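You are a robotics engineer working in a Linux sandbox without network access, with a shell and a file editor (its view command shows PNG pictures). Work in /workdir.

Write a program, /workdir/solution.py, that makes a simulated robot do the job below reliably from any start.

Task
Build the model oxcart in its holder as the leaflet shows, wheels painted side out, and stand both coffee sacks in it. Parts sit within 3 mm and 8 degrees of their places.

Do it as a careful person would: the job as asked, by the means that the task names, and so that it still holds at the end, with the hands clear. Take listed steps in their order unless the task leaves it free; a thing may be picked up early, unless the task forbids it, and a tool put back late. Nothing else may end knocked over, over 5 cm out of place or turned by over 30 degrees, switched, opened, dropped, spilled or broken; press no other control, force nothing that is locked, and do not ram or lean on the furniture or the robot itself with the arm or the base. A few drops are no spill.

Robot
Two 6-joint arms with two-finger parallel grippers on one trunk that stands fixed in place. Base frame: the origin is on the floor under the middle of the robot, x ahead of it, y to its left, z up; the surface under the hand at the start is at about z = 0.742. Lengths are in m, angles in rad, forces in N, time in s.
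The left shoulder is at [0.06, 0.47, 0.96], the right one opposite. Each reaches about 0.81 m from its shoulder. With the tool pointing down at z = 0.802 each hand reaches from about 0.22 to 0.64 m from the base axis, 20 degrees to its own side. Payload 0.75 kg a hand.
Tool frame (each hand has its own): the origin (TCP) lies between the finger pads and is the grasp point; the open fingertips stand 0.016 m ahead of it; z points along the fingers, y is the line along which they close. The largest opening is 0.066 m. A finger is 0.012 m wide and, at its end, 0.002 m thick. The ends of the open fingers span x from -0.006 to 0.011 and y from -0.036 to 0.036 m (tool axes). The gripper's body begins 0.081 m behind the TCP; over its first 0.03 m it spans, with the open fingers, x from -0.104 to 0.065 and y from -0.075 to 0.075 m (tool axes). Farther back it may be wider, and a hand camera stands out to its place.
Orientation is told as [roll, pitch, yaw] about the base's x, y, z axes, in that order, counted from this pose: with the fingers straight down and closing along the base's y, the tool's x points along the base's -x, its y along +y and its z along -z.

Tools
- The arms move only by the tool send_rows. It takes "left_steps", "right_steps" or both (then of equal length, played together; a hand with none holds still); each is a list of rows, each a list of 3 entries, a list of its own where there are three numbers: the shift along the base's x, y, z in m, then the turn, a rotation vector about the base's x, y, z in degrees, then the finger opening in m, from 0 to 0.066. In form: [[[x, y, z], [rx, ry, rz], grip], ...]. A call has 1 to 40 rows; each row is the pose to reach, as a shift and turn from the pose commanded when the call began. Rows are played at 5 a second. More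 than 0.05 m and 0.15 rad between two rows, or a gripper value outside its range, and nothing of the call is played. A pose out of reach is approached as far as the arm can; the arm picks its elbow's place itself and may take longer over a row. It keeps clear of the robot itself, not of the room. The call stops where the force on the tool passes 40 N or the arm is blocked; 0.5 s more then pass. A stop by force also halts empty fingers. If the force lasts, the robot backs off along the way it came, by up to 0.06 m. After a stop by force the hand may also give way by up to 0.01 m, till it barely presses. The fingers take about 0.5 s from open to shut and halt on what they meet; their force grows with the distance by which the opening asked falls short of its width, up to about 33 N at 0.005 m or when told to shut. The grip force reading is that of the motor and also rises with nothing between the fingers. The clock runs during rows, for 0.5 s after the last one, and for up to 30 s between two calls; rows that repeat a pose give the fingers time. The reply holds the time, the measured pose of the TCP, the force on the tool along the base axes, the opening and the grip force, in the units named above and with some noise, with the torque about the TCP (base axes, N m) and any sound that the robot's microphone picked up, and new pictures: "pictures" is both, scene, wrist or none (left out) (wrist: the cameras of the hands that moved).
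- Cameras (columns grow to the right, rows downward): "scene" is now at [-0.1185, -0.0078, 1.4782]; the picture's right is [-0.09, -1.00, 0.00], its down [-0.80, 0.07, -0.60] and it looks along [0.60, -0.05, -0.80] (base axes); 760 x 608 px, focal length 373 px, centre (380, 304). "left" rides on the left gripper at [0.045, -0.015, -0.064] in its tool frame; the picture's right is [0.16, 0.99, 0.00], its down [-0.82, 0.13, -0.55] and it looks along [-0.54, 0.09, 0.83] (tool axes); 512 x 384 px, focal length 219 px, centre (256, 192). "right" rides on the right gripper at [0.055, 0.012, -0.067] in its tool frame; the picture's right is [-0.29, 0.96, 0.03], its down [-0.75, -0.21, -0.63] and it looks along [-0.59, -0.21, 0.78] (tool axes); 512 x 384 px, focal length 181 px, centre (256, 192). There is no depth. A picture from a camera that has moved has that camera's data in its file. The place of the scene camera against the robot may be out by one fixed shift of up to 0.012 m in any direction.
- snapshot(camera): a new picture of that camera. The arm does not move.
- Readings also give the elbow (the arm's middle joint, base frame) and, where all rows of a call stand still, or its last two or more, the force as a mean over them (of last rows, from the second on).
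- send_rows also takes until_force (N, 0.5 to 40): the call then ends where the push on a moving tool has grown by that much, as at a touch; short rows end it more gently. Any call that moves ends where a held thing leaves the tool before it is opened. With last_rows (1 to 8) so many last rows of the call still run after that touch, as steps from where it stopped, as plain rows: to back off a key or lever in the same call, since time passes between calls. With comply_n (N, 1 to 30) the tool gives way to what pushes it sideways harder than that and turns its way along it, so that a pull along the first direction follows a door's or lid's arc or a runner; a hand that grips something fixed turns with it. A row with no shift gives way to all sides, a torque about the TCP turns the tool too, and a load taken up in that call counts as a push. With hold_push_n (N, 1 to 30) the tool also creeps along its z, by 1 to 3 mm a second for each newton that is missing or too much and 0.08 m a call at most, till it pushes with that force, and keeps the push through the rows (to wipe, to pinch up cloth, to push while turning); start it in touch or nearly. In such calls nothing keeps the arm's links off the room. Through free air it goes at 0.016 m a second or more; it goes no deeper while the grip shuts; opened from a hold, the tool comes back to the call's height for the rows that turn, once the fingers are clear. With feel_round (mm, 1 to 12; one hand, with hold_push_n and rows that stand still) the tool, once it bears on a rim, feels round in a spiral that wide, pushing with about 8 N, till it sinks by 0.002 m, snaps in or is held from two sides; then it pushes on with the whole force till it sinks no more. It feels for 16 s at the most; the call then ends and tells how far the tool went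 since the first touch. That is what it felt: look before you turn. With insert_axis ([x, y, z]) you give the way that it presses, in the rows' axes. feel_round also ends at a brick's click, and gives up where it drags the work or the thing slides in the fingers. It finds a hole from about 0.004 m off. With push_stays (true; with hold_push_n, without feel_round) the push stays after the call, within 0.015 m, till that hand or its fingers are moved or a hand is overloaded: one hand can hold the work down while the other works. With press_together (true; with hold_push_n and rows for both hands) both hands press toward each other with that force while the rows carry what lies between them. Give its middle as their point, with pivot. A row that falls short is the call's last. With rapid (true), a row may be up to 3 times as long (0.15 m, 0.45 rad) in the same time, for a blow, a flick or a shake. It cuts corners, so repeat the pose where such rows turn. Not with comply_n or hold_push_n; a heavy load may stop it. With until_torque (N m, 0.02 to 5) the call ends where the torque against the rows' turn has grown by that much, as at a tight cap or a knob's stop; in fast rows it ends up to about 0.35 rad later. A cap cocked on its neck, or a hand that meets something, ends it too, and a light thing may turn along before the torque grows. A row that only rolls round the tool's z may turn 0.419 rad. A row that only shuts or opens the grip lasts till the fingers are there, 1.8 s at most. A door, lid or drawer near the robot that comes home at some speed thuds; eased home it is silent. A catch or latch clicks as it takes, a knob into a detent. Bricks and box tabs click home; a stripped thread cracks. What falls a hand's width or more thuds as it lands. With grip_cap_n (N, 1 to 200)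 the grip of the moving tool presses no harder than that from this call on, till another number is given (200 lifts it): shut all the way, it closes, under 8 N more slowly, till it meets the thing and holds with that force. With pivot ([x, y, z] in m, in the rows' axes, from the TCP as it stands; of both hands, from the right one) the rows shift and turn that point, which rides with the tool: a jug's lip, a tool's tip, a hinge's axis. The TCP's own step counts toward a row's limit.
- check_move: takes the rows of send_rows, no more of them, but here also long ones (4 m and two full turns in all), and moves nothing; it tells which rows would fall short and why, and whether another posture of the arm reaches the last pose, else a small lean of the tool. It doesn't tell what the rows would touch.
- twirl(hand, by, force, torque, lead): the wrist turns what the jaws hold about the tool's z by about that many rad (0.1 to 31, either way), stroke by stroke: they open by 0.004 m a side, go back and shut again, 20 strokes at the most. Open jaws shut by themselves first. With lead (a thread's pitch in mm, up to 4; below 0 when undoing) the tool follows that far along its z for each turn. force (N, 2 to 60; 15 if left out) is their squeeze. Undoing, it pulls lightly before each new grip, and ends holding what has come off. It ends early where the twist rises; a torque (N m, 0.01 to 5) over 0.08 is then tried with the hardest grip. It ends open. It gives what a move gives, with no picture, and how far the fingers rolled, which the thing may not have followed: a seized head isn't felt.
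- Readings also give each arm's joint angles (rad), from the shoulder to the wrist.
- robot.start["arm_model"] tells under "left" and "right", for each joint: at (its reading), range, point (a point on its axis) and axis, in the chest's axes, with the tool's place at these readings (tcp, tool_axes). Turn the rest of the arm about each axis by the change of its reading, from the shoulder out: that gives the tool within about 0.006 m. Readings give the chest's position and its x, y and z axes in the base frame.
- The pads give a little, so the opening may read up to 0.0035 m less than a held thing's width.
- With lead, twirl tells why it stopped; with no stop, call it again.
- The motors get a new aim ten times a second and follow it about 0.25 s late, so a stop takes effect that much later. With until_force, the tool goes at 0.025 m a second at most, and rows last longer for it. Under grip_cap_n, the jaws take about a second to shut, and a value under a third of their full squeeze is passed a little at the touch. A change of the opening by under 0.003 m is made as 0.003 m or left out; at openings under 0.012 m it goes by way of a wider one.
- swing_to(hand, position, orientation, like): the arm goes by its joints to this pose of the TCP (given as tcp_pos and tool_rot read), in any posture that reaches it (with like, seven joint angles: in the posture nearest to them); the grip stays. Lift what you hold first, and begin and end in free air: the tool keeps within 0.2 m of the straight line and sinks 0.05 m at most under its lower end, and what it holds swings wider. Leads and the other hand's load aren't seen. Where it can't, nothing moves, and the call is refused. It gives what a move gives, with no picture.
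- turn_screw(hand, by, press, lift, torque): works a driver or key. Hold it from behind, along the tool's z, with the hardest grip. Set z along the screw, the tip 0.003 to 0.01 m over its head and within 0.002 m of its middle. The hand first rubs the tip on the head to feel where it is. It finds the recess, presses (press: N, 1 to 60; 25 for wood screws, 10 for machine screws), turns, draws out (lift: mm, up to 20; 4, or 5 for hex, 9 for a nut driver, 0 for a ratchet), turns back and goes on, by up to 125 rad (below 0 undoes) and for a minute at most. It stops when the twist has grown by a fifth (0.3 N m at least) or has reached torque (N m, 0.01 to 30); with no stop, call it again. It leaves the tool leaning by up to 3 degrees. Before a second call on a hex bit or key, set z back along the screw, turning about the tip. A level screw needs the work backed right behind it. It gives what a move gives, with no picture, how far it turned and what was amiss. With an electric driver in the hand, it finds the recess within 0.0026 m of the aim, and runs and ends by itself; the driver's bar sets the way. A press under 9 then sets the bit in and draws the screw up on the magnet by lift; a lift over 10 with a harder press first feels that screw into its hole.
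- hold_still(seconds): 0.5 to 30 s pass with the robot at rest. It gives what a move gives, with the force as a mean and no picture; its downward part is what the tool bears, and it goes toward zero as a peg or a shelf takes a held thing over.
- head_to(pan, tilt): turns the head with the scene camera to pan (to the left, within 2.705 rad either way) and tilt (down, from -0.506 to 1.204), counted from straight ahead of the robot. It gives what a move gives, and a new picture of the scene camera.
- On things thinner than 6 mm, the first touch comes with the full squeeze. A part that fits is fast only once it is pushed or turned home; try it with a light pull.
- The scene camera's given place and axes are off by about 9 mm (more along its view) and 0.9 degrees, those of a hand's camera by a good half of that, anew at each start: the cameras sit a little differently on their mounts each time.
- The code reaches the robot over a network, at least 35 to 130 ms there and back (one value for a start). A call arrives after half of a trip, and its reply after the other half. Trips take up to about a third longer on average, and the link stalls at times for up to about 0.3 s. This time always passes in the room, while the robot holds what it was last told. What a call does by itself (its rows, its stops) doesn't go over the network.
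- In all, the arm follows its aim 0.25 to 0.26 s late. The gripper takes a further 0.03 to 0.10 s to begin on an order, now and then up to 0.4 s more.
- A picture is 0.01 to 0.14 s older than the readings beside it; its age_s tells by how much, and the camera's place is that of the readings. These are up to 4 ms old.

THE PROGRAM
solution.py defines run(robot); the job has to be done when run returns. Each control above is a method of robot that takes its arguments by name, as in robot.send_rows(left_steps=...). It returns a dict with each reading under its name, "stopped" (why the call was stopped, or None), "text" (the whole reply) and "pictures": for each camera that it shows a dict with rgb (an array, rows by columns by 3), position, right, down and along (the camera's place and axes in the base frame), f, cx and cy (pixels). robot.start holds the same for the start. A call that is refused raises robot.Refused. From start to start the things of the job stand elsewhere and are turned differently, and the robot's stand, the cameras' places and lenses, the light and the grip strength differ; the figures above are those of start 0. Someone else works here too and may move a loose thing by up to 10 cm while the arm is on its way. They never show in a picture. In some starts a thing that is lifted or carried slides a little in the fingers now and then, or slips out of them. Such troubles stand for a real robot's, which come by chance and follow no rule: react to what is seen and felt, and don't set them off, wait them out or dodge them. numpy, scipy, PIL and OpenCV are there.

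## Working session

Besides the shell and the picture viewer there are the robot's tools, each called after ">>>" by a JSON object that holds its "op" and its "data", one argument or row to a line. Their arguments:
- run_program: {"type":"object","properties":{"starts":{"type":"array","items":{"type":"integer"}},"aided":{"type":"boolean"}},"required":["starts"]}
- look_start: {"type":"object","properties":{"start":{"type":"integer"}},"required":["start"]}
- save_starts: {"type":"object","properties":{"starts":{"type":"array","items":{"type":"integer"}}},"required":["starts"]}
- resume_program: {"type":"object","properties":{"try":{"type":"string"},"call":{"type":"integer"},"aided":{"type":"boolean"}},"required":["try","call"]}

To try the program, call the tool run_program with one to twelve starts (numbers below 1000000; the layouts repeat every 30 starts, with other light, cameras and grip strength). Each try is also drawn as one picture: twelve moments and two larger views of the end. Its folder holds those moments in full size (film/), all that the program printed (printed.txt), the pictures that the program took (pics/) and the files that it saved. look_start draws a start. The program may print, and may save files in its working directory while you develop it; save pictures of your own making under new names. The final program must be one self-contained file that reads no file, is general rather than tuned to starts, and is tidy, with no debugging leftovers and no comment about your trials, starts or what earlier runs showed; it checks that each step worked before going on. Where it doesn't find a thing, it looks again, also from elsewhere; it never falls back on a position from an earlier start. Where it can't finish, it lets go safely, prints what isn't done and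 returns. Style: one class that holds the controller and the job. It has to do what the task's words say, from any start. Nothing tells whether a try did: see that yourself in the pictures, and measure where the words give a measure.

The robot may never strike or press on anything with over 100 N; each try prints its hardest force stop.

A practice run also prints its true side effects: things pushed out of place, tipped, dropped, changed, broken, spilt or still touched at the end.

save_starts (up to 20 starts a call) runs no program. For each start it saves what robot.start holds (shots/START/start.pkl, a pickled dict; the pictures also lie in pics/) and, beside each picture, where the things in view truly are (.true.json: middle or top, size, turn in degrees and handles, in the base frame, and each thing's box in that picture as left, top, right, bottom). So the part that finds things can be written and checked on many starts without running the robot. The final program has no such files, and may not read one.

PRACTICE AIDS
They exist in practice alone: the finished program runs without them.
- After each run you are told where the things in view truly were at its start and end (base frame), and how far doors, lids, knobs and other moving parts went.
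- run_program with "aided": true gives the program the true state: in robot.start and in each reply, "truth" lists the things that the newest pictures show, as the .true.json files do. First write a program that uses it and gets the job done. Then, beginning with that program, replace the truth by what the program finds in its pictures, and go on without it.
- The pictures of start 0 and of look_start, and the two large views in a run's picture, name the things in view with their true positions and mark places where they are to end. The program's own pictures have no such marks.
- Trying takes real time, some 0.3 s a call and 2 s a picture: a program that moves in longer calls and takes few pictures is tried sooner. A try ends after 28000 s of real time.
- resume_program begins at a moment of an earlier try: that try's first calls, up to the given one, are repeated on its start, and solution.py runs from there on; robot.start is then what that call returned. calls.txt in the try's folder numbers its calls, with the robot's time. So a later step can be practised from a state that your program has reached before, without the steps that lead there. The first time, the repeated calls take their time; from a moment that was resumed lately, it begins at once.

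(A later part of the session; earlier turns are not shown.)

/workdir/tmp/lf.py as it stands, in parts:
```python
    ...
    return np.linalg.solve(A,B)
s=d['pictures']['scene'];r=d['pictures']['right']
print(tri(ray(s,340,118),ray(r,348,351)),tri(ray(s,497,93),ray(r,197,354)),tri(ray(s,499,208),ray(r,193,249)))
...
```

>>> {"op": "run_program", "data": {
  "starts": [0],
  "aided": true
}}

```text
start 0: the program ran to its end; ended at 30 s after 14 calls; force stops 0; side effects: none; picture: runs/004_start0/film.png
truly, at the start (base frame, m): painted wheel middle [0.421, 0.247, 0.755], turned -83.0 degrees; axle collar middle [0.341, -0.005, 0.747], turned 93.0 degrees; painted wheel middle [0.375, -0.153, 0.755], turned 58.0 degrees; axle collar middle [0.517, -0.428, 0.747], turned -105.0 degrees; grooved post middle [0.61, 0.362, 0.797], turned 108.0 degrees; grooved post middle [0.626, 0.312, 0.797], turned 110.0 degrees; grooved post middle [0.642, 0.263, 0.797], turned -164.0 degrees; grooved post middle [0.658, 0.214, 0.797], turned 14.0 degrees; linchpin middle [0.37, 0.351, 0.749], turned -84.0 degrees; linchpin middle [0.31, 0.362, 0.749], turned 145.0 degrees; linchpin middle [0.37, 0.03, 0.748], turned -76.0 degrees; side board middle [0.538, -0.175, 0.78], turned 175.0 degrees; side board middle [0.531, -0.257, 0.78], turned 175.0 degrees; end board middle [0.534, -0.216, 0.78], turned 175.0 degrees; end board middle [0.528, -0.299, 0.78], turned 175.0 degrees; ox yoke middle [0.366, 0.09, 0.754], turned -174.0 degrees
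truly, at the end (base frame, m): painted wheel middle [0.421, 0.247, 0.755], turned -83.0 degrees; axle collar middle [0.341, -0.005, 0.747], turned 93.0 degrees; painted wheel middle [0.375, -0.153, 0.755], turned 58.0 degrees; axle collar middle [0.517, -0.428, 0.747], turned -105.0 degrees; grooved post middle [0.61, 0.362, 0.797], turned 108.0 degrees; grooved post middle [0.626, 0.312, 0.797], turned 110.0 degrees; grooved post middle [0.642, 0.263, 0.797], turned -164.0 degrees; linchpin middle [0.37, 0.351, 0.749], turned -84.0 degrees; linchpin middle [0.31, 0.362, 0.749], turned 145.0 degrees; linchpin middle [0.37, 0.03, 0.748], turned -76.0 degrees; side board middle [0.538, -0.175, 0.78], turned 175.0 degrees; side board middle [0.531, -0.257, 0.78], turned 175.0 degrees; end board middle [0.534, -0.216, 0.78], turned 175.0 degrees; end board middle [0.528, -0.299, 0.78], turned 175.0 degrees; ox yoke middle [0.366, 0.09, 0.754], turned -174.0 degrees; little coffee sack middle [0.328, -0.315, 0.779], turned 99.0 degrees
0.797], 'size': [0.017, 0.017, 0.08], 'yaw': 14.0, 'tilt': 0, 'foot_top_z': [0.757, 0.837]}, {'name': 'linchpin', 'centre': [0.37, 0.351, 0.749], 'size': [0.012, 0.012, 0.035], 'yaw': -84.0, 'tilt': 90, 'foot_top_z': [0.742, 0.755]}, {'name': 'linchpin', 'centre': [0.31, 0.362, 0.749], 'size': [0.012, 0.012, 0.035], 'yaw': 145.0, 'tilt': 90, 'foot_top_z': [0.742, 0.755]}, {'name': 'linchpin', 'centre': [0.37, 0.03, 0.748], 'size': [0.012, 0.012, 0.035], 'yaw': -76.0, 'tilt': 90, 'foot_top_z': [0.741, 0.756]}, {'name': 'side board', 'centre': [0.538, -0.175, 0.78], 'size': [0.115, 0.005, 0.059], 'yaw': 175.0, 'tilt': 0, 'foot_top_z': [0.751, 0.81]}, {'name': 'side board', 'centre': [0.531, -0.257, 0.78], 'size': [0.115, 0.005, 0.059], 'yaw':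 175.0, 'tilt': 0, 'foot_top_z': [0.751, 0.81]}, {'name': 'end board', 'centre': [0.534, -0.216, 0.78], 'size': [0.069, 0.005, 0.059], 'yaw': 175.0, 'tilt': 0, 'foot_top_z': [0.751, 0.81]}, {'name': 'end board', 'centre': [0.528, -0.299, 0.78], 'size': [0.069, 0.005, 0.059], 'yaw': 175.0, 'tilt': 0, 'foot_top_z': [0.751, 0.81]}, {'name': 'ox yoke', 'centre': [0.366, 0.09, 0.754], 'size': [0.137, 0.017, 0.023], 'yaw': -174.0, 'tilt': 0, 'foot_top_z': [0.742, 0.765]}]
cmd right [ 0.69 -0.1   0.94] got [0.6271, -0.1701, 0.9576] rot err [0.4  0.9  0.23] None [-3.6, -2.0, 0.1]
cmd right [ 0.66 -0.1   0.86] got [0.595, -0.1727, 0.8627] rot err [-0.35  2.05  0.09] None [9.6, 5.1, -0.5]
cmd right [ 0.69 -0.2   0.94] got [0.6246, -0.2721, 0.9408] rot err [-0.07  2.44 -0.06] None [2.0, 0.9, -1.8]
cmd right [ 0.66 -0.2   0.86] got [0.5939, -0.2729, 0.8668] rot err [0.18 1.98 0.15] None [8.5, 2.3, -1.0]
cmd right [ 0.69 -0.3   0.94] got [0.6237, -0.3718, 0.9412] rot err [0.74 2.57 0.22] None [0.1, -0.1, -3.1]
cmd right [ 0.66 -0.3   0.86] got [0.5949, -0.3705, 0.8703] rot err [0.76 1.97 0.05] None [8.2, 1.3, -1.2]
cmd right [ 0.5 -0.2  1. ] got [0.4354, -0.2705, 1.0119] rot err [-0.23  1.2   0.23] None [0.8, 0.0, -3.4]
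cmd right [ 0.4 -0.3  1. ] got [0.3389, -0.3691, 1.0232] rot err [0.52 0.29 0.11] None [4.8, 1.6, 1.2]
cmd left [0.45 0.   0.95] got [0.4249, 0.0765, 0.9733] rot err [ 0.39 -4.35  0.07] None [-2.6, 0.9, -0.1]
cmd left [0.47 0.   0.88] got [0.441, 0.0752, 0.9008] rot err [ 0.28 -3.9   0.04] None [3.1, -2.5, 1.3]
cmd left [0.38 0.   0.86] got [0.3526, 0.0789, 0.874] rot err [ 1.22 -3.49 -0.11] None [5.7, -5.4, -0.9]
cmd left [0.5  0.1  0.86] got [0.4706, 0.1766, 0.8726] rot err [-3.5   2.23 -0.01] None [6.3, -5.1, 0.6]
```

```bash
cd /workdir/runs/004_start0; ls -R . | head -80; cut -c1-400 printed.txt; cat calls.txt | cut -c1-300
```

```text
.:
calls.txt
film
film.png
pics
printed.txt
r000.pkl
r001.pkl
r002.pkl
r003.pkl
r004.pkl
r005.pkl
r006.pkl
r007.pkl
r008.pkl
r009.pkl
r010.pkl
r011.pkl
solution.py

./film:
00_0s.png
01_5s.png
02_5s.png
03_11s.png
04_18s.png
05_18s.png
06_20s.png
07_20s.png
08_22s.png
09_30s.png
10_30s.png
11_30s.png

./pics:
000_left.json
000_left.png
000_right.json
000_right.png
000_scene.json
000_scene.png
002_right.json
002_right.png
002_scene.json
002_scene.png
003_right.json
003_right.png
004_right.json
004_right.png
005_right.json
005_right.png
006_right.json
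006_right.png
008_right.json
008_right.png
009_right.json
009_right.png
012_right.json
012_right.png
012_scene.json
012_scene.png
013_left.json
013_left.png
013_scene.json
013_scene.png
014_left.json
014_left.png
015_left.json
015_left.png
016_left.json
016_left.png
016_scene.json
016_scene.png
/workdir/runs/004_start0
[{'name': 'painted wheel', 'centre': [0.421, 0.247, 0.755], 'size': [0.114, 0.114, 0.025], 'yaw': -83.0, 'tilt': 0, 'foot_top_z': [0.742, 0.767]}, {'name': 'axle collar', 'centre': [0.341, -0.005, 0.747], 'size': [0.023, 0.022, 0.009], 'yaw': 93.0, 'tilt': 0, 'foot_top_z': [0.742, 0.752]}, {'name': 'painted wheel', 'centre': [0.375, -0.153, 0.755], 'size': [0.114, 0.114, 0.025], 'yaw': 58.0, 'tilt
cmd left [0.35 0.3  1.05] got [0.3509, 0.2993, 1.0494] rot err [0.12 0.46 0.11] None [3.9, -2.6, 1.5]
cmd right [ 0.6  -0.2   0.97] got [0.5988, -0.203, 0.9677] rot err [ 0.2   1.02 -0.06] None [-8.3, -4.4, -2.5]
clock: 5.0
left_tcp_pos: [0.3509, 0.2993, 1.0494]
left_tool_rot: [0.012, 0.019, 0.0]
left_contact_force: [4.3, -2.2, 1.5]
left_mean force: [4.67, -2.65, 1.93]
left_wrist_torque: [0.03, 0.15, -0.03]
left_finger_gap: 0.0661
left_gripper_force: 0.0
left_joint angles: [0.532, -0.058, 0.0, 1.676, -0.002, 1.548, 0.531]
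left_elbow: [0.096, 0.449, 1.263]
right_tcp_pos: [0.5988, -0.203, 0.9677]
right_tool_rot: [0.009, -0.334, 0.296]
right_contact_force: [-8.3, -4.4, -2.5]
right_mean force: [-7.69, -3.92, -1.59]
right_wrist_torque: [-0.06, 0.05, -0.03]
right_finger_gap: 0.0661
right_gripper_force: 0.2
right_joint angles: [0.476, 0.689, 0.0, 0.871, -0.052, 1.251, 0.187]
right_elbow: [0.2699, -0.3609, 1.1542]
right joints allow a turn about the tool's z of: [2.793, -3.142]
chest position: [0.0002, 0.0001, 0.9601]
chest axes: [[1.0, 0.0, 0.0], [0.0, 1.0, 0.0], [0.0, 0.0, 1.0]]
head pan, tilt: [-0.087, 0.927]
dict_keys(['stopped', 'text', 'clock', 'left_tcp_pos', 'left_tool_rot', 'left_contact_force', 'left_mean force', 'left_wrist_torque', 'left_finger_gap', 'left_gripper_force', 'left_joint angles', 'left_elbow', 'right_tcp_pos', 'right_tool_rot', 'right_contact_force', 'right_mean force', 'right_wrist_torque', 'right_finger_gap', 'right_gripper_force', 'right_joint angles', 'right_elbow', "right joi
[{'name': 'painted wheel', 'centre': [0.421, 0.247, 0.755], 'size': [0.114, 0.114, 0.025], 'yaw': -83.0, 'tilt': 0, 'foot_top_z': [0.742, 0.767]}, {'name': 'axle collar', 'centre': [0.341, -0.005, 0.747], 'size': [0.023, 0.022, 0.009], 'yaw': 93.0, 'tilt': 0, 'foot_top_z': [0.742, 0.752]}, {'name': 'painted wheel', 'centre': [0.375, -0.153, 0.755], 'size': [0.114, 0.114, 0.025], 'yaw': 58.0, 'tilt
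cmd right [ 0.69 -0.1   0.94] got [0.6271, -0.1701, 0.9576] rot err [0.4  0.9  0.23] None [-3.6, -2.0, 0.1]
cmd right [ 0.66 -0.1   0.86] got [0.595, -0.1727, 0.8627] rot err [-0.35  2.05  0.09] None [9.6, 5.1, -0.5]
cmd right [ 0.69 -0.2   0.94] got [0.6246, -0.2721, 0.9408] rot err [-0.07  2.44 -0.06] None [2.0, 0.9, -1.8]
cmd right [ 0.66 -0.2   0.86] got [0.5939, -0.2729, 0.8668] rot err [0.18 1.98 0.15] None [8.5, 2.3, -1.0]
cmd right [ 0.69 -0.3   0.94] got [0.6237, -0.3718, 0.9412] rot err [0.74 2.57 0.22] None [0.1, -0.1, -3.1]
cmd right [ 0.66 -0.3   0.86] got [0.5949, -0.3705, 0.8703] rot err [0.76 1.97 0.05] None [8.2, 1.3, -1.2]
cmd right [ 0.5 -0.2  1. ] got [0.4354, -0.2705, 1.0119] rot err [-0.23  1.2   0.23] None [0.8, 0.0, -3.4]
cmd right [ 0.4 -0.3  1. ] got [0.3389, -0.3691, 1.0232] rot err [0.52 0.29 0.11] None [4.8, 1.6, 1.2]
cmd left [0.45 0.   0.95] got [0.4249, 0.0765, 0.9733] rot err [ 0.39 -4.35  0.07] None [-2.6, 0.9, -0.1]
cmd left [0.47 0.   0.88] got [0.441, 0.0752, 0.9008] rot err [ 0.28 -3.9   0.04] None [3.1, -2.5, 1.3]
cmd left [0.38 0.   0.86] got [0.3526, 0.0789, 0.874] rot err [ 1.22 -3.49 -0.11] None [5.7, -5.4, -0.9]
cmd left [0.5  0.1  0.86] got [0.4706, 0.1766, 0.8726] rot err [-3.5   2.23 -0.01] None [6.3, -5.1, 0.6]
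1 1.6 s send_rows
2 5.0 s send_rows
3 6.1 s send_rows
4 7.9 s send_rows
5 9.9 s send_rows
6 11.5 s send_rows
7 13.5 s send_rows
8 15.0 s send_rows
9 17.6 s send_rows
10 19.6 s send_rows
11 22.3 s send_rows
12 24.0 s send_rows
13 25.8 s send_rows
14 29.5 s send_rows
```

View /workdir/runs/004_start0/film.png

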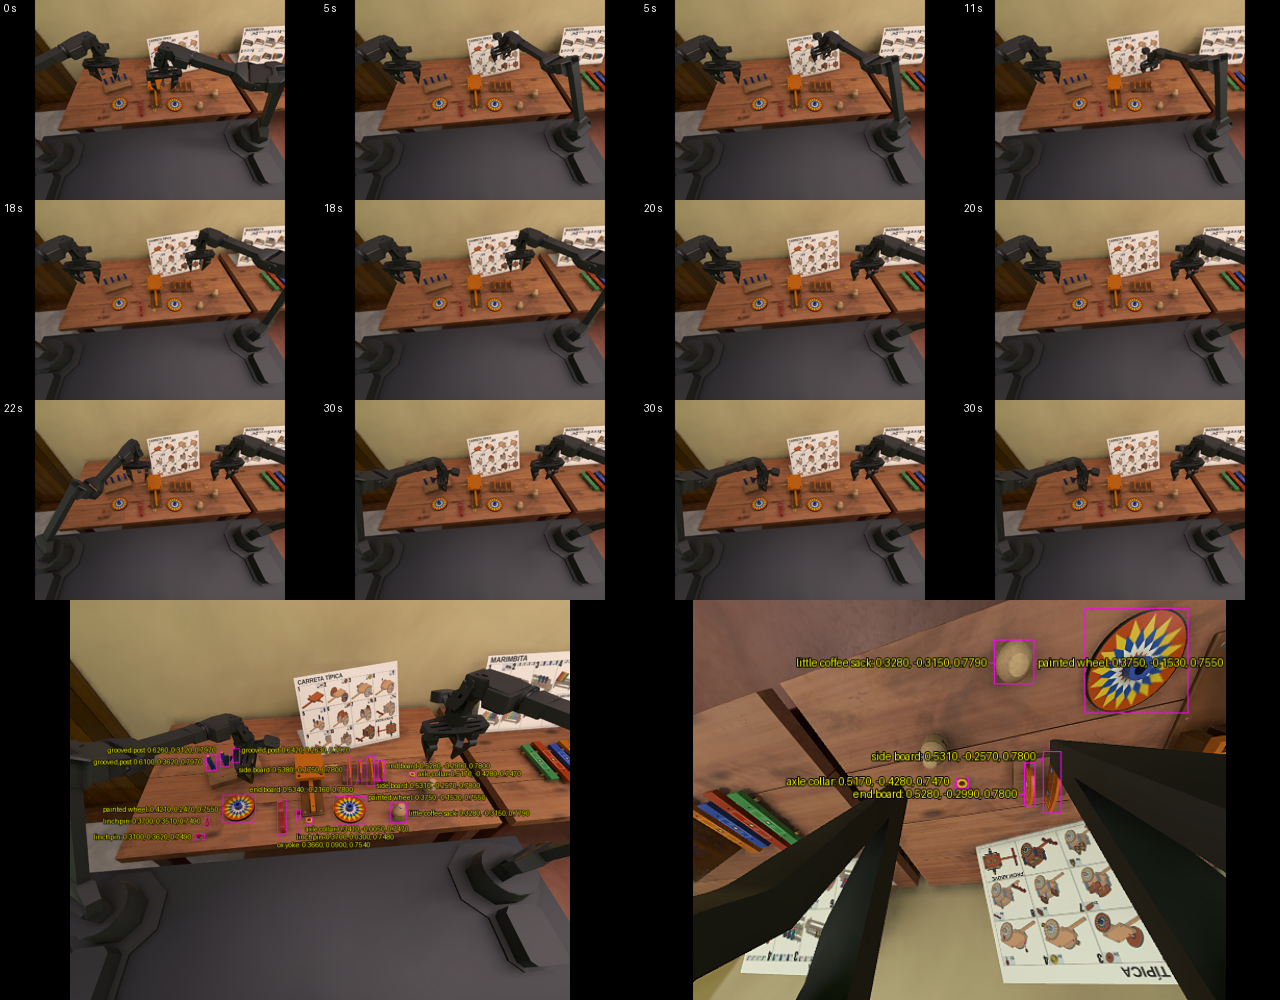

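```bash
cd /workdir; cat > tmp/mont.py <<'E'
import sys,cv2,numpy as np
# usage: mont.py out cols scale rot files...
out,cols,sc,rot=sys.argv[1],int(sys.argv[2]),float(sys.argv[3]),int(sys.argv[4])
ims=[]
for f in sys.argv[5:]:
    im=cv2.imread(f)
    if rot and 'scene' not in f: im=im[::-1,::-1].copy()
    im=cv2.resize(im,None,fx=sc,fy=sc,interpolation=cv2.INTER_CUBIC if sc>1 else cv2.INTER_AREA)
    cv2.putText(im,f.split('/')[-1][:-4],(4,14),0,.5,(255,255,255),1)
    ims.append(im)
h=max(i.shape[0] for i in ims);w=max(i.shape[1] for i in ims)
ims=[cv2.copyMakeBorder(i,0,h-i.shape[0],0,w-i.shape[1],0) for i in ims]
while len(ims)%cols: ims.append(np.zeros_like(ims[0]))
cv2.imwrite(out,np.vstack([np.hstack(ims[i:i+cols]) for i in range(0,len(ims),cols)]))
E
python3 tmp/mont.py tmp/m.png 3 1.2 1 runs/004_start0/pics/00[2-9]_right.png runs/004_start0/pics/01[3-6]_left.png
```

```text
(no output)
```

View /workdir/tmp/m.png

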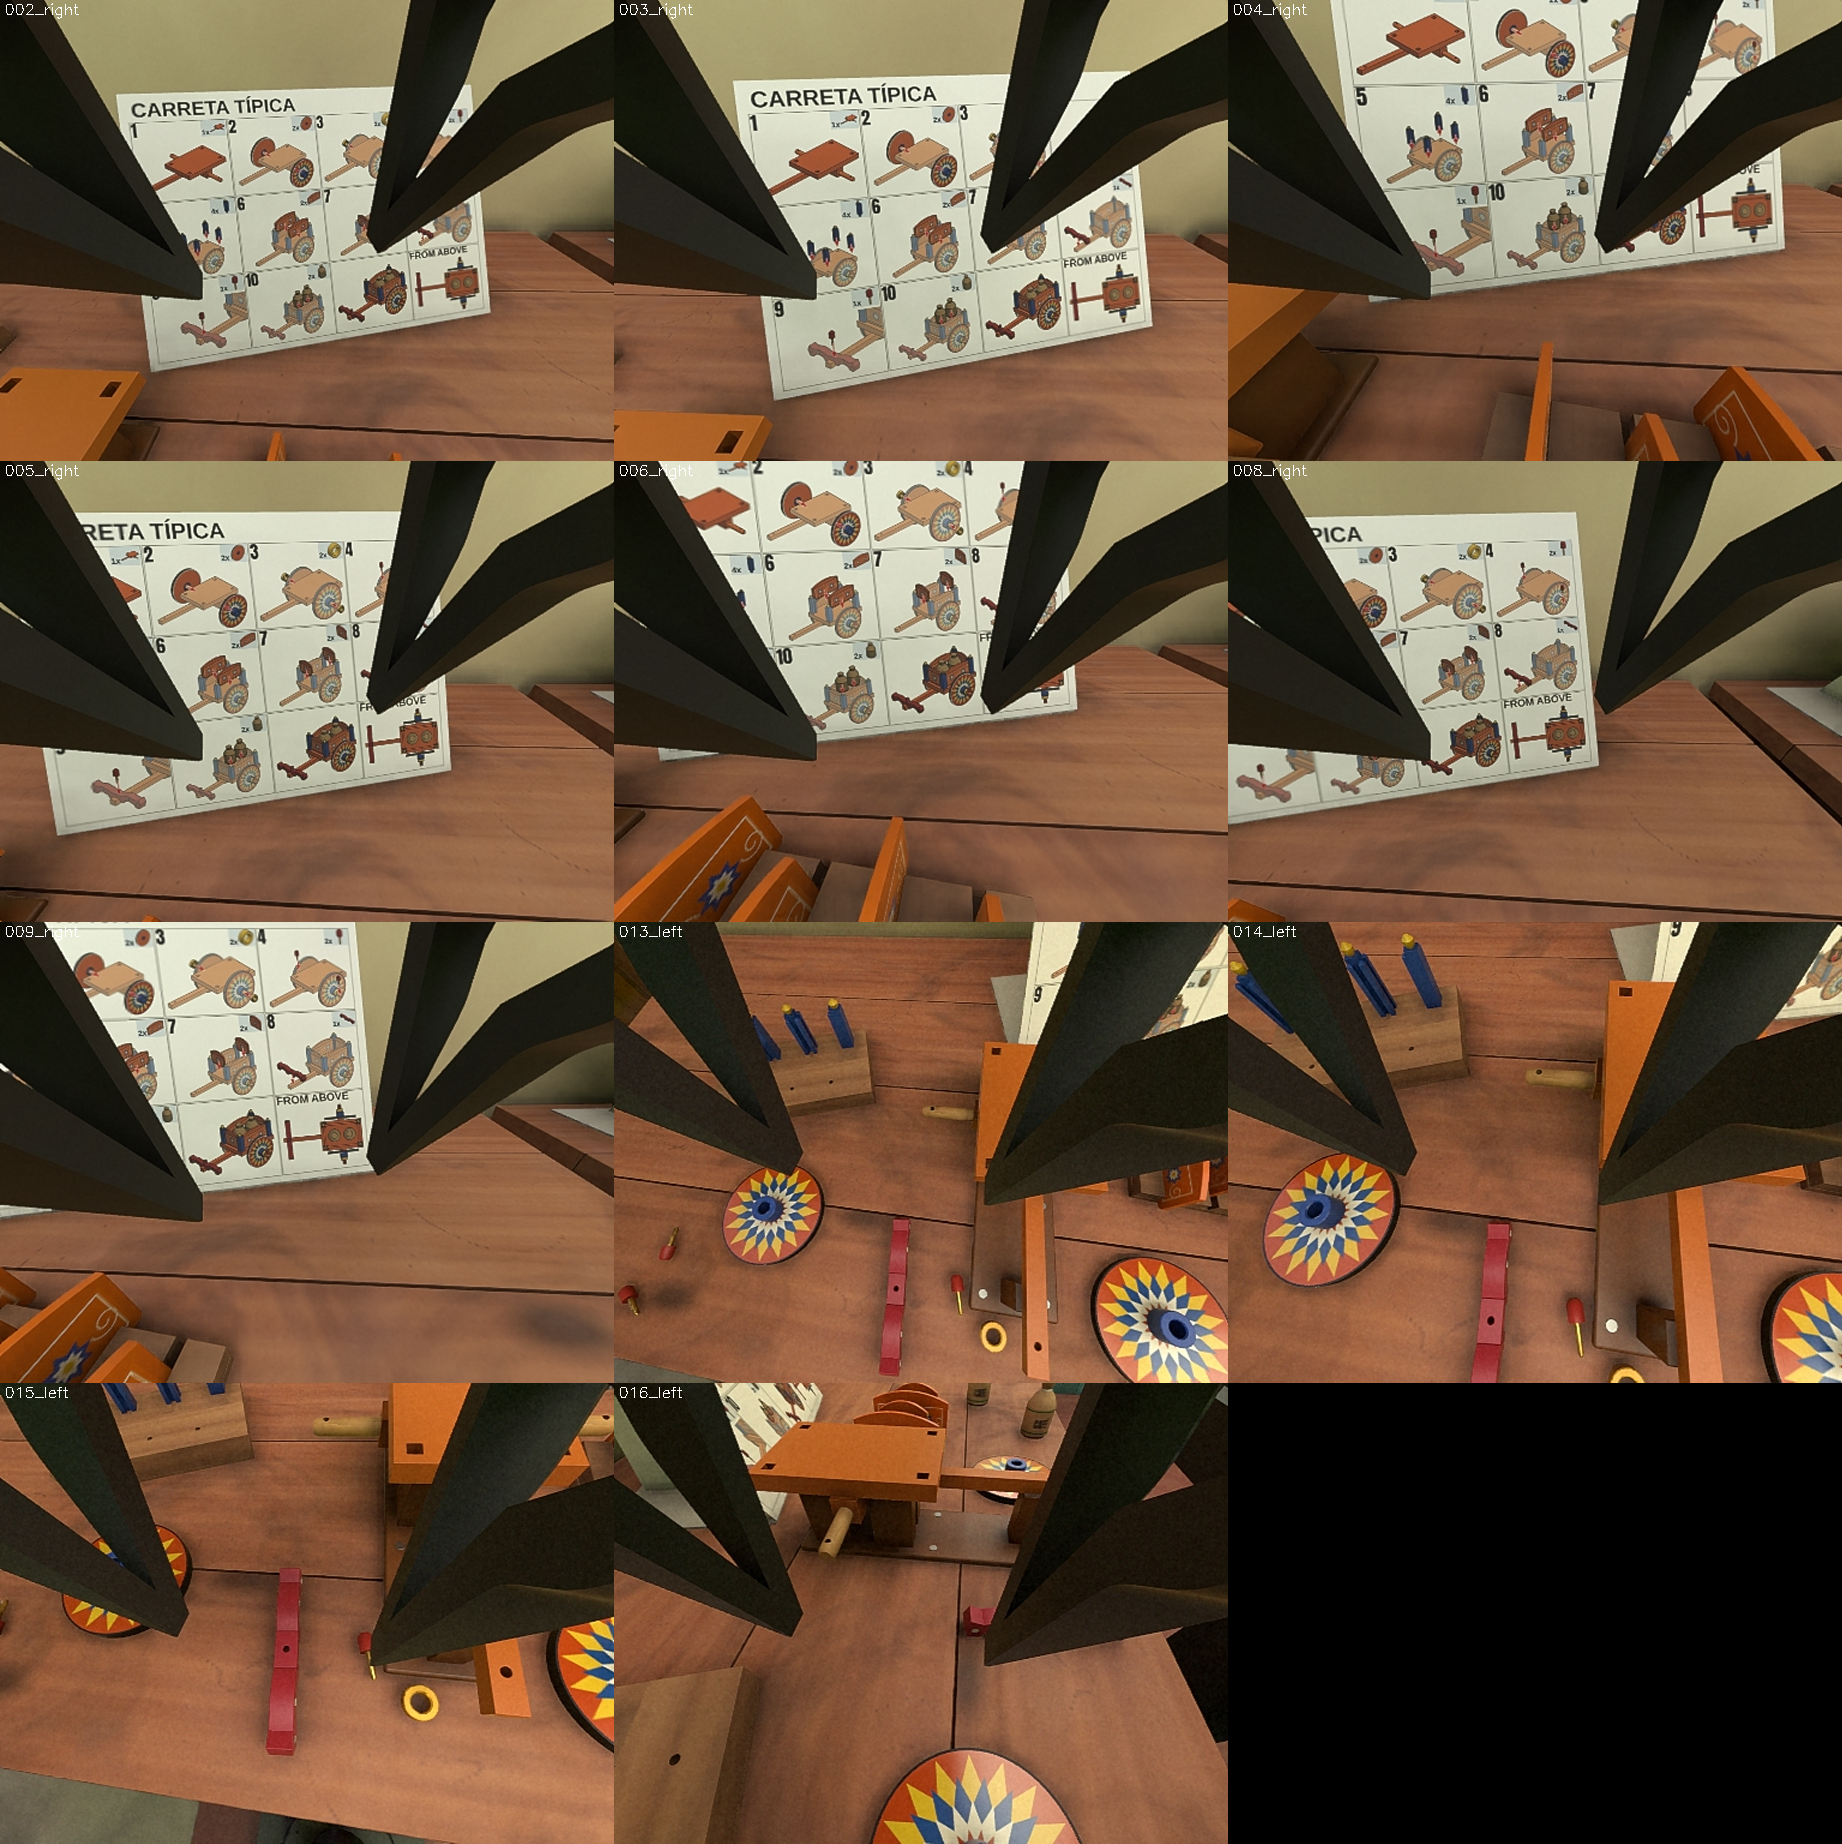

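```bash
cd /workdir; cat > tmp/st.py <<'E'
import pickle,numpy as np,json,cv2
from scipy.spatial.transform import Rotation as Rot
R0=np.diag([-1.,1,-1])
def rot_of(rpy): return Rot.from_euler('xyz',rpy).as_matrix()@R0
np.set_printoptions(precision=3,suppress=True,linewidth=200)
im=np.full((900,1500,3),255,np.uint8)
P=lambda x,y:(int(750-y*1000),int(880-x*1000))
col={'axle collar':(0,200,200),'end board':(0,128,255),'side board':(0,80,200),'grooved post':(255,0,0),'linchpin':(0,0,255),'little coffee sack':(0,150,0),'ox yoke':(200,0,200),'painted wheel':(0,0,0)}
for s in range(30):
    d=pickle.load(open(f'shots/{s}/start.pkl','rb'))
    o=f'{s:2d} '
    for h in('left','right'):
        p=d['pictures'][h];t=np.array(d[h+'_tcp_pos']);R=rot_of(d[h+'_tool_rot'])
        o+=f"{R.T@(p['position']-t)} {R.T@p['along']} {p['f']:.0f} {p['rgb'].shape[1]}| "
    p=d['pictures']['scene'];o+=f"{p['position']} {p['f']:.0f}"
    T=json.load(open(f'shots/{s}/pics/000_scene.true.json'))['things']
    w=[t for t in T if t['name']=='ox yoke'][0]
    print(o,w['size'][0],w['foot_top_z'][0],[(t['name'],t['tilt']) for t in T if t['tilt']>3 and t['name']!='linchpin' or t['name']=='linchpin' and abs(t['tilt']-90)>3])
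    for t in T: cv2.circle(im,P(*t['centre'][:2]),4,col[t['name']],-1)
for y in(.47,-.47):
    for r in(200,600,730): cv2.circle(im,P(.06,y),r,(180,180,180),1)
for x in np.arange(0,.9,.1): cv2.putText(im,f'{x:.1f}',P(x,0),0,.4,(0,0,0))
cv2.imwrite('tmp/m.png',im)
E
python3 tmp/st.py
```

```text
 0 [ 0.044 -0.016 -0.063] [-0.542  0.094  0.835] 219 512| [ 0.054  0.012 -0.066] [-0.591 -0.207  0.78 ] 181 512| [-0.118 -0.008  1.478] 373 0.137 0.742 []
 1 [ 0.046 -0.014 -0.067] [-0.636  0.141  0.759] 196 512| [ 0.051  0.01  -0.067] [-0.521 -0.211  0.827] 186 512| [-0.122  0.007  1.474] 320 0.123 0.733 []
 2 [ 0.047 -0.015 -0.066] [-0.505  0.172  0.846] 208 512| [ 0.049  0.012 -0.066] [-0.644 -0.158  0.748] 193 512| [-0.111  0.003  1.488] 294 0.135 0.74 []
 3 [ 0.05  -0.012 -0.065] [-0.51   0.131  0.85 ] 196 512| [ 0.056  0.01  -0.068] [-0.573 -0.103  0.813] 176 512| [-0.128  0.002  1.468] 292 0.139 0.741 []
 4 [ 0.047 -0.016 -0.066] [-0.592  0.097  0.8  ] 194 512| [ 0.053  0.012 -0.067] [-0.613 -0.132  0.779] 186 512| [-0.109 -0.006  1.49 ] 314 0.129 0.735 []
 5 [ 0.047 -0.016 -0.063] [-0.613  0.117  0.782] 188 512| [ 0.053  0.007 -0.067] [-0.589 -0.219  0.778] 199 512| [-0.122  0.009  1.475] 331 0.129 0.734 []
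 6 [ 0.05  -0.011 -0.069] [-0.568  0.127  0.813] 206 512| [ 0.054  0.01  -0.068] [-0.533 -0.122  0.837] 213 512| [-0.123  0.001  1.473] 355 0.136 0.747 []
 7 [ 0.05  -0.021 -0.064] [-0.533  0.126  0.837] 182 512| [ 0.053  0.007 -0.065] [-0.528 -0.112  0.842] 216 512| [-0.133  0.018  1.466] 285 0.132 0.736 []
 8 [ 0.049 -0.013 -0.063] [-0.577  0.119  0.808] 199 512| [ 0.045  0.014 -0.062] [-0.55  -0.074  0.832] 201 512| [-0.132 -0.012  1.465] 316 0.127 0.743 []
 9 [ 0.052 -0.01  -0.066] [-0.582  0.172  0.794] 190 512| [ 0.054  0.013 -0.066] [-0.514 -0.161  0.843] 181 512| [-0.104 -0.005  1.498] 325 0.136 0.732 []
10 [ 0.056 -0.011 -0.068] [-0.532  0.162  0.831] 187 512| [ 0.045  0.01  -0.064] [-0.567 -0.12   0.815] 177 512| [-0.115  0.003  1.482] 292 0.129 0.732 []
11 [ 0.053 -0.02  -0.066] [-0.588  0.122  0.8  ] 206 512| [ 0.049  0.017 -0.063] [-0.584 -0.168  0.794] 205 512| [-0.121  0.004  1.476] 364 0.128 0.739 []
12 [ 0.048 -0.011 -0.057] [-0.579  0.15   0.801] 207 512| [ 0.053  0.009 -0.062] [-0.532 -0.132  0.836] 210 512| [-0.127  0.013  1.47 ] 343 0.128 0.748 []
13 [ 0.054 -0.02  -0.068] [-0.532  0.151  0.833] 178 512| [ 0.049  0.02  -0.066] [-0.605 -0.175  0.777] 182 512| [-0.12   0.003  1.476] 300 0.134 0.738 []
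14 [ 0.05  -0.014 -0.068] [-0.594  0.092  0.799] 184 512| [ 0.049  0.017 -0.066] [-0.542 -0.165  0.824] 204 512| [-0.128  0.015  1.469] 335 0.142 0.743 []
15 [ 0.047 -0.015 -0.063] [-0.524  0.129  0.842] 193 512| [ 0.055  0.02  -0.068] [-0.524 -0.124  0.842] 191 512| [-0.109  0.001  1.49 ] 372 0.126 0.744 []
16 [ 0.046 -0.017 -0.067] [-0.587  0.209  0.782] 207 512| [ 0.055  0.014 -0.067] [-0.541 -0.084  0.837] 178 512| [-0.124 -0.026  1.476] 351 0.125 0.735 []
17 [ 0.052 -0.009 -0.064] [-0.544  0.088  0.834] 210 512| [ 0.053  0.014 -0.066] [-0.609 -0.095  0.787] 213 512| [-0.107  0.008  1.493] 373 0.128 0.742 []
18 [ 0.047 -0.018 -0.068] [-0.557  0.103  0.824] 209 512| [ 0.048  0.009 -0.062] [-0.581 -0.196  0.79 ] 200 512| [-0.13   0.005  1.466] 370 0.13 0.732 []
19 [ 0.052 -0.007 -0.064] [-0.59   0.185  0.786] 213 512| [ 0.045  0.019 -0.069] [-0.629 -0.107  0.77 ] 178 512| [-0.123  0.001  1.472] 321 0.124 0.746 []
20 [ 0.05  -0.01  -0.065] [-0.625  0.2    0.754] 199 512| [ 0.046  0.019 -0.068] [-0.573 -0.083  0.815] 191 512| [-0.127 -0.005  1.469] 299 0.122 0.735 []
21 [ 0.05  -0.01  -0.063] [-0.551  0.182  0.814] 207 512| [ 0.051  0.02  -0.063] [-0.552 -0.12   0.825] 182 512| [-0.127 -0.003  1.469] 288 0.127 0.74 []
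22 [ 0.057 -0.01  -0.069] [-0.612  0.174  0.771] 207 512| [ 0.049  0.011 -0.064] [-0.657 -0.108  0.746] 195 512| [-0.121  0.002  1.475] 312 0.134 0.743 []
23 [ 0.053 -0.009 -0.066] [-0.571  0.115  0.813] 222 512| [ 0.045  0.008 -0.063] [-0.527 -0.118  0.841] 204 512| [-0.118 -0.001  1.478] 382 0.13 0.743 []
24 [ 0.048 -0.008 -0.067] [-0.558  0.213  0.802] 219 512| [ 0.051  0.007 -0.067] [-0.52  -0.192  0.832] 201 512| [-0.121 -0.017  1.477] 345 0.135 0.744 []
25 [ 0.054 -0.016 -0.066] [-0.536  0.127  0.834] 186 512| [ 0.051  0.017 -0.063] [-0.553 -0.142  0.821] 195 512| [-0.116  0.026  1.485] 319 0.127 0.734 []
26 [ 0.054 -0.01  -0.066] [-0.608  0.176  0.774] 189 512| [ 0.055  0.016 -0.067] [-0.575 -0.107  0.811] 203 512| [-0.125 -0.003  1.471] 369 0.124 0.75 []
27 [ 0.054 -0.02  -0.069] [-0.612  0.099  0.785] 190 512| [ 0.048  0.01  -0.063] [-0.528 -0.073  0.846] 202 512| [-0.118 -0.002  1.479] 299 0.131 0.742 []
28 [ 0.054 -0.008 -0.068] [-0.547  0.141  0.825] 204 512| [ 0.053  0.007 -0.065] [-0.612 -0.226  0.758] 195 512| [-0.123 -0.015  1.474] 364 0.131 0.749 []
29 [ 0.043 -0.017 -0.065] [-0.552  0.083  0.83 ] 202 512| [ 0.048  0.018 -0.065] [-0.494 -0.192  0.848] 177 512| [-0.117  0.002  1.479] 352 0.138 0.746 []
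```

View /workdir/tmp/m.png

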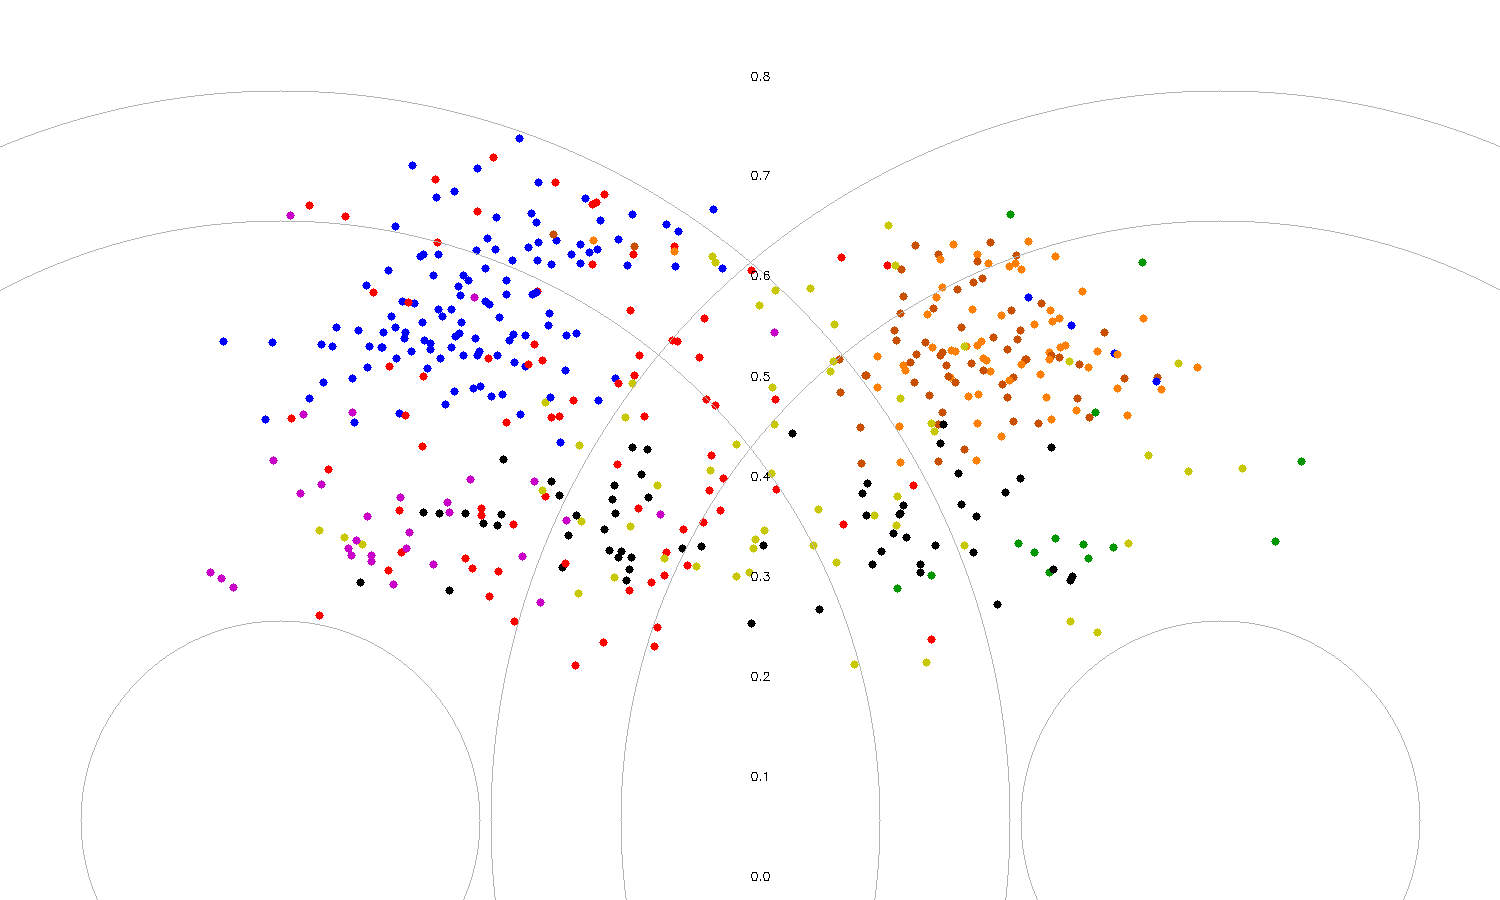

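```bash
cd /workdir; cat > tmp/top.py <<'E'
import pickle,cv2,numpy as np,json
ims=[]
for s in range(30):
    d=pickle.load(open(f'shots/{s}/start.pkl','rb'));p=d['pictures']['scene']
    X,Y=np.meshgrid(np.arange(.85,.15,-.0025),np.arange(.62,-.62,-.0025),indexing='ij')
    Q=np.stack([X,Y,0*X+.745],-1)-p['position']
    z=Q@p['along'];u=Q@p['right']/z*p['f']+p['cx'];v=Q@p['down']/z*p['f']+p['cy']
    im=cv2.remap(p['rgb'][:,:,::-1],u.astype('f4'),v.astype('f4'),cv2.INTER_CUBIC)
    cv2.putText(im,str(s),(5,20),0,.7,(255,255,255),2)
    ims.append(im)
cv2.imwrite('tmp/m.png',np.vstack([np.hstack(ims[10+i*4:10+i*4+4]) for i in range(5)]))
E
python3 tmp/top.py
```

```text
(no output)
```

View /workdir/tmp/m.png

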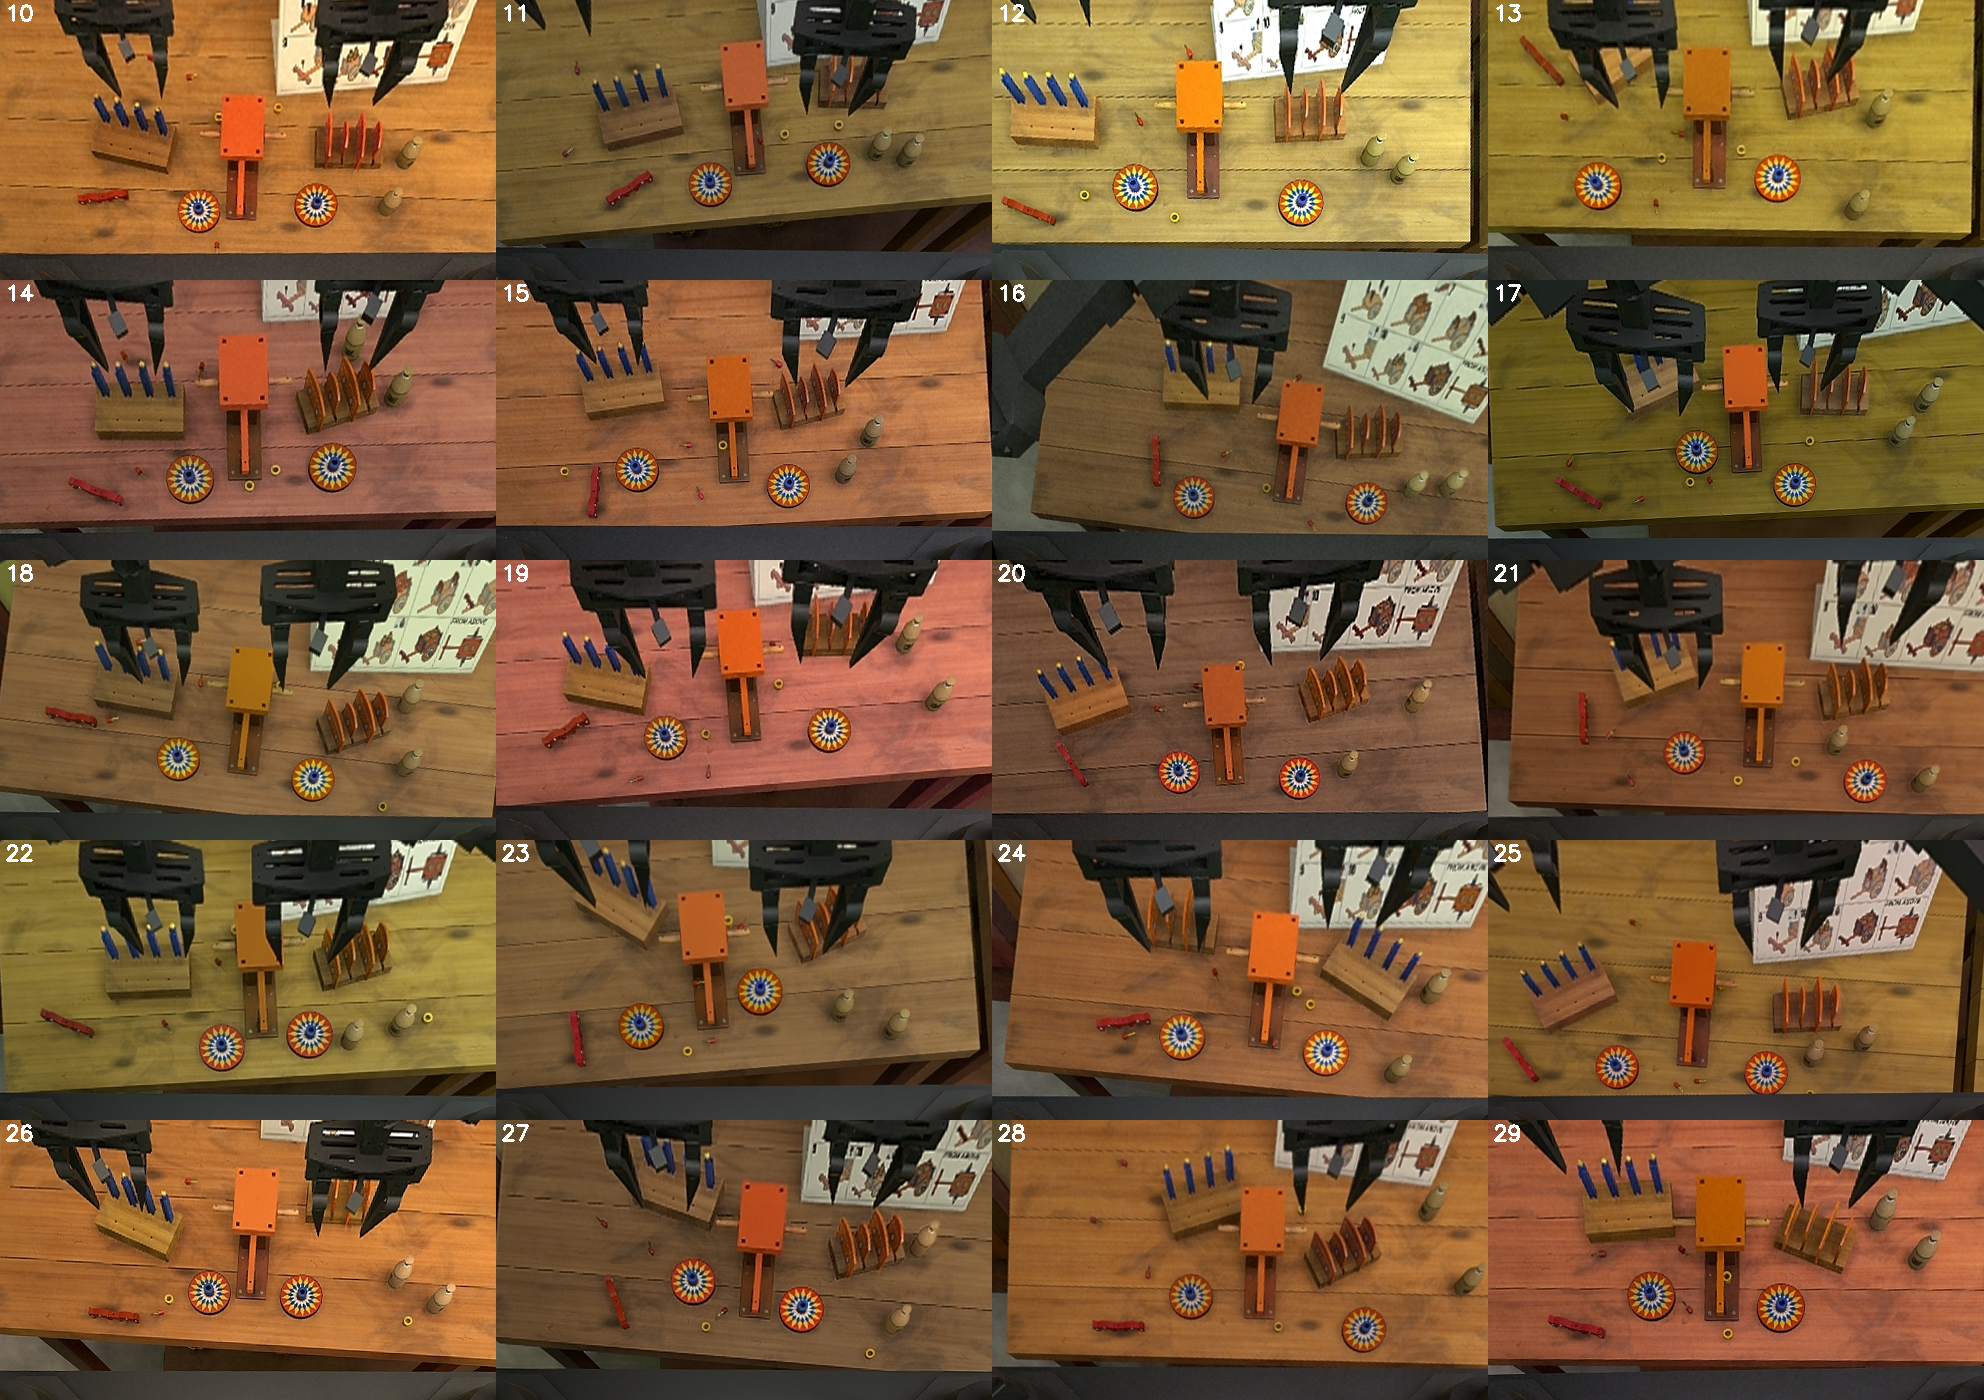

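```bash
cd /workdir; pip list 2>/dev/null | head -40; which gcc g++; cat > tmp/k.py <<'E'
import pickle,numpy as np
from scipy.spatial.transform import Rotation as Rot
from scipy.optimize import least_squares
np.set_printoptions(precision=5,suppress=True,linewidth=200)
Rz=lambda a:Rot.from_rotvec([0,0,a]).as_matrix();Ry=lambda a:Rot.from_rotvec([0,a,0]).as_matrix()
D=[pickle.load(open(f'shots/{s}/start.pkl','rb')) for s in range(30)]
def fk(x,q,s):
    R=Rz(s*q[0])@Ry(q[1]);e=np.array([.06,-s*.47,0])+R@[x[0],0,x[1]];R=R@Ry(q[3]);w=e+R@[x[4],0,x[2]]
    R=R@Rz(s*q[4])@Ry(q[5])@Rz(s*q[6]);return e,w,w+R@[x[5],0,x[3]],R
def res(x):
    o=[]
    for d in D:
        for h,s in(('left',-1),('right',1)):
            m=d['arm_model'][h];e,w,t,R=fk(x,m['at'],s)
            o.append(np.r_[e-m['point'][3],w-m['point'][5],t-m['tcp'],(R.T-m['tool_axes']).ravel(),t+[0,0,.96]-d[h+'_tcp_pos']])
    return np.array(o)
r=least_squares(lambda x:res(x).ravel(),[.06,.3,.3,.2,0,0]);print(r.x,res(r.x).std(0),res(r.x).mean(0))
print([d['chest position'] for d in D[:10]])
E
python3 tmp/k.py
```

```text
[ 0.05955  0.30001  0.29999  0.19974  0.00001 -0.00008] [0.00003 0.00003 0.00003 0.00003 0.00003 0.00004 0.00003 0.00003 0.00003 0.00004 0.0008  0.00007 0.00081 0.00003 0.00009 0.00007 0.00008 0.00003 0.00012 0.00012 0.00012] [-0.      -0.       0.       0.00001 -0.00001  0.      -0.      -0.       0.       0.       0.00001  0.00082  0.00001  0.      -0.      -0.00079 -0.       0.00002  0.       0.00001 -0.     ]
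[[0.0002, 0.0001, 0.9601], [0.0001, 0.0001, 0.96], [-0.0, -0.0, 0.96], [0.0002, -0.0001, 0.9601], [0.0002, -0.0, 0.9599], [0.0001, 0.0001, 0.9601], [0.0001, -0.0, 0.9599], [-0.0, 0.0001, 0.9599], [0.0001, 0.0001, 0.9601], [-0.0002, 0.0, 0.9599]]which: no gcc in (/usr/local/sbin:/usr/local/bin:/usr/sbin:/usr/bin:/sbin:/bin)
which: no g++ in (/usr/local/sbin:/usr/local/bin:/usr/sbin:/usr/bin:/sbin:/bin)
```

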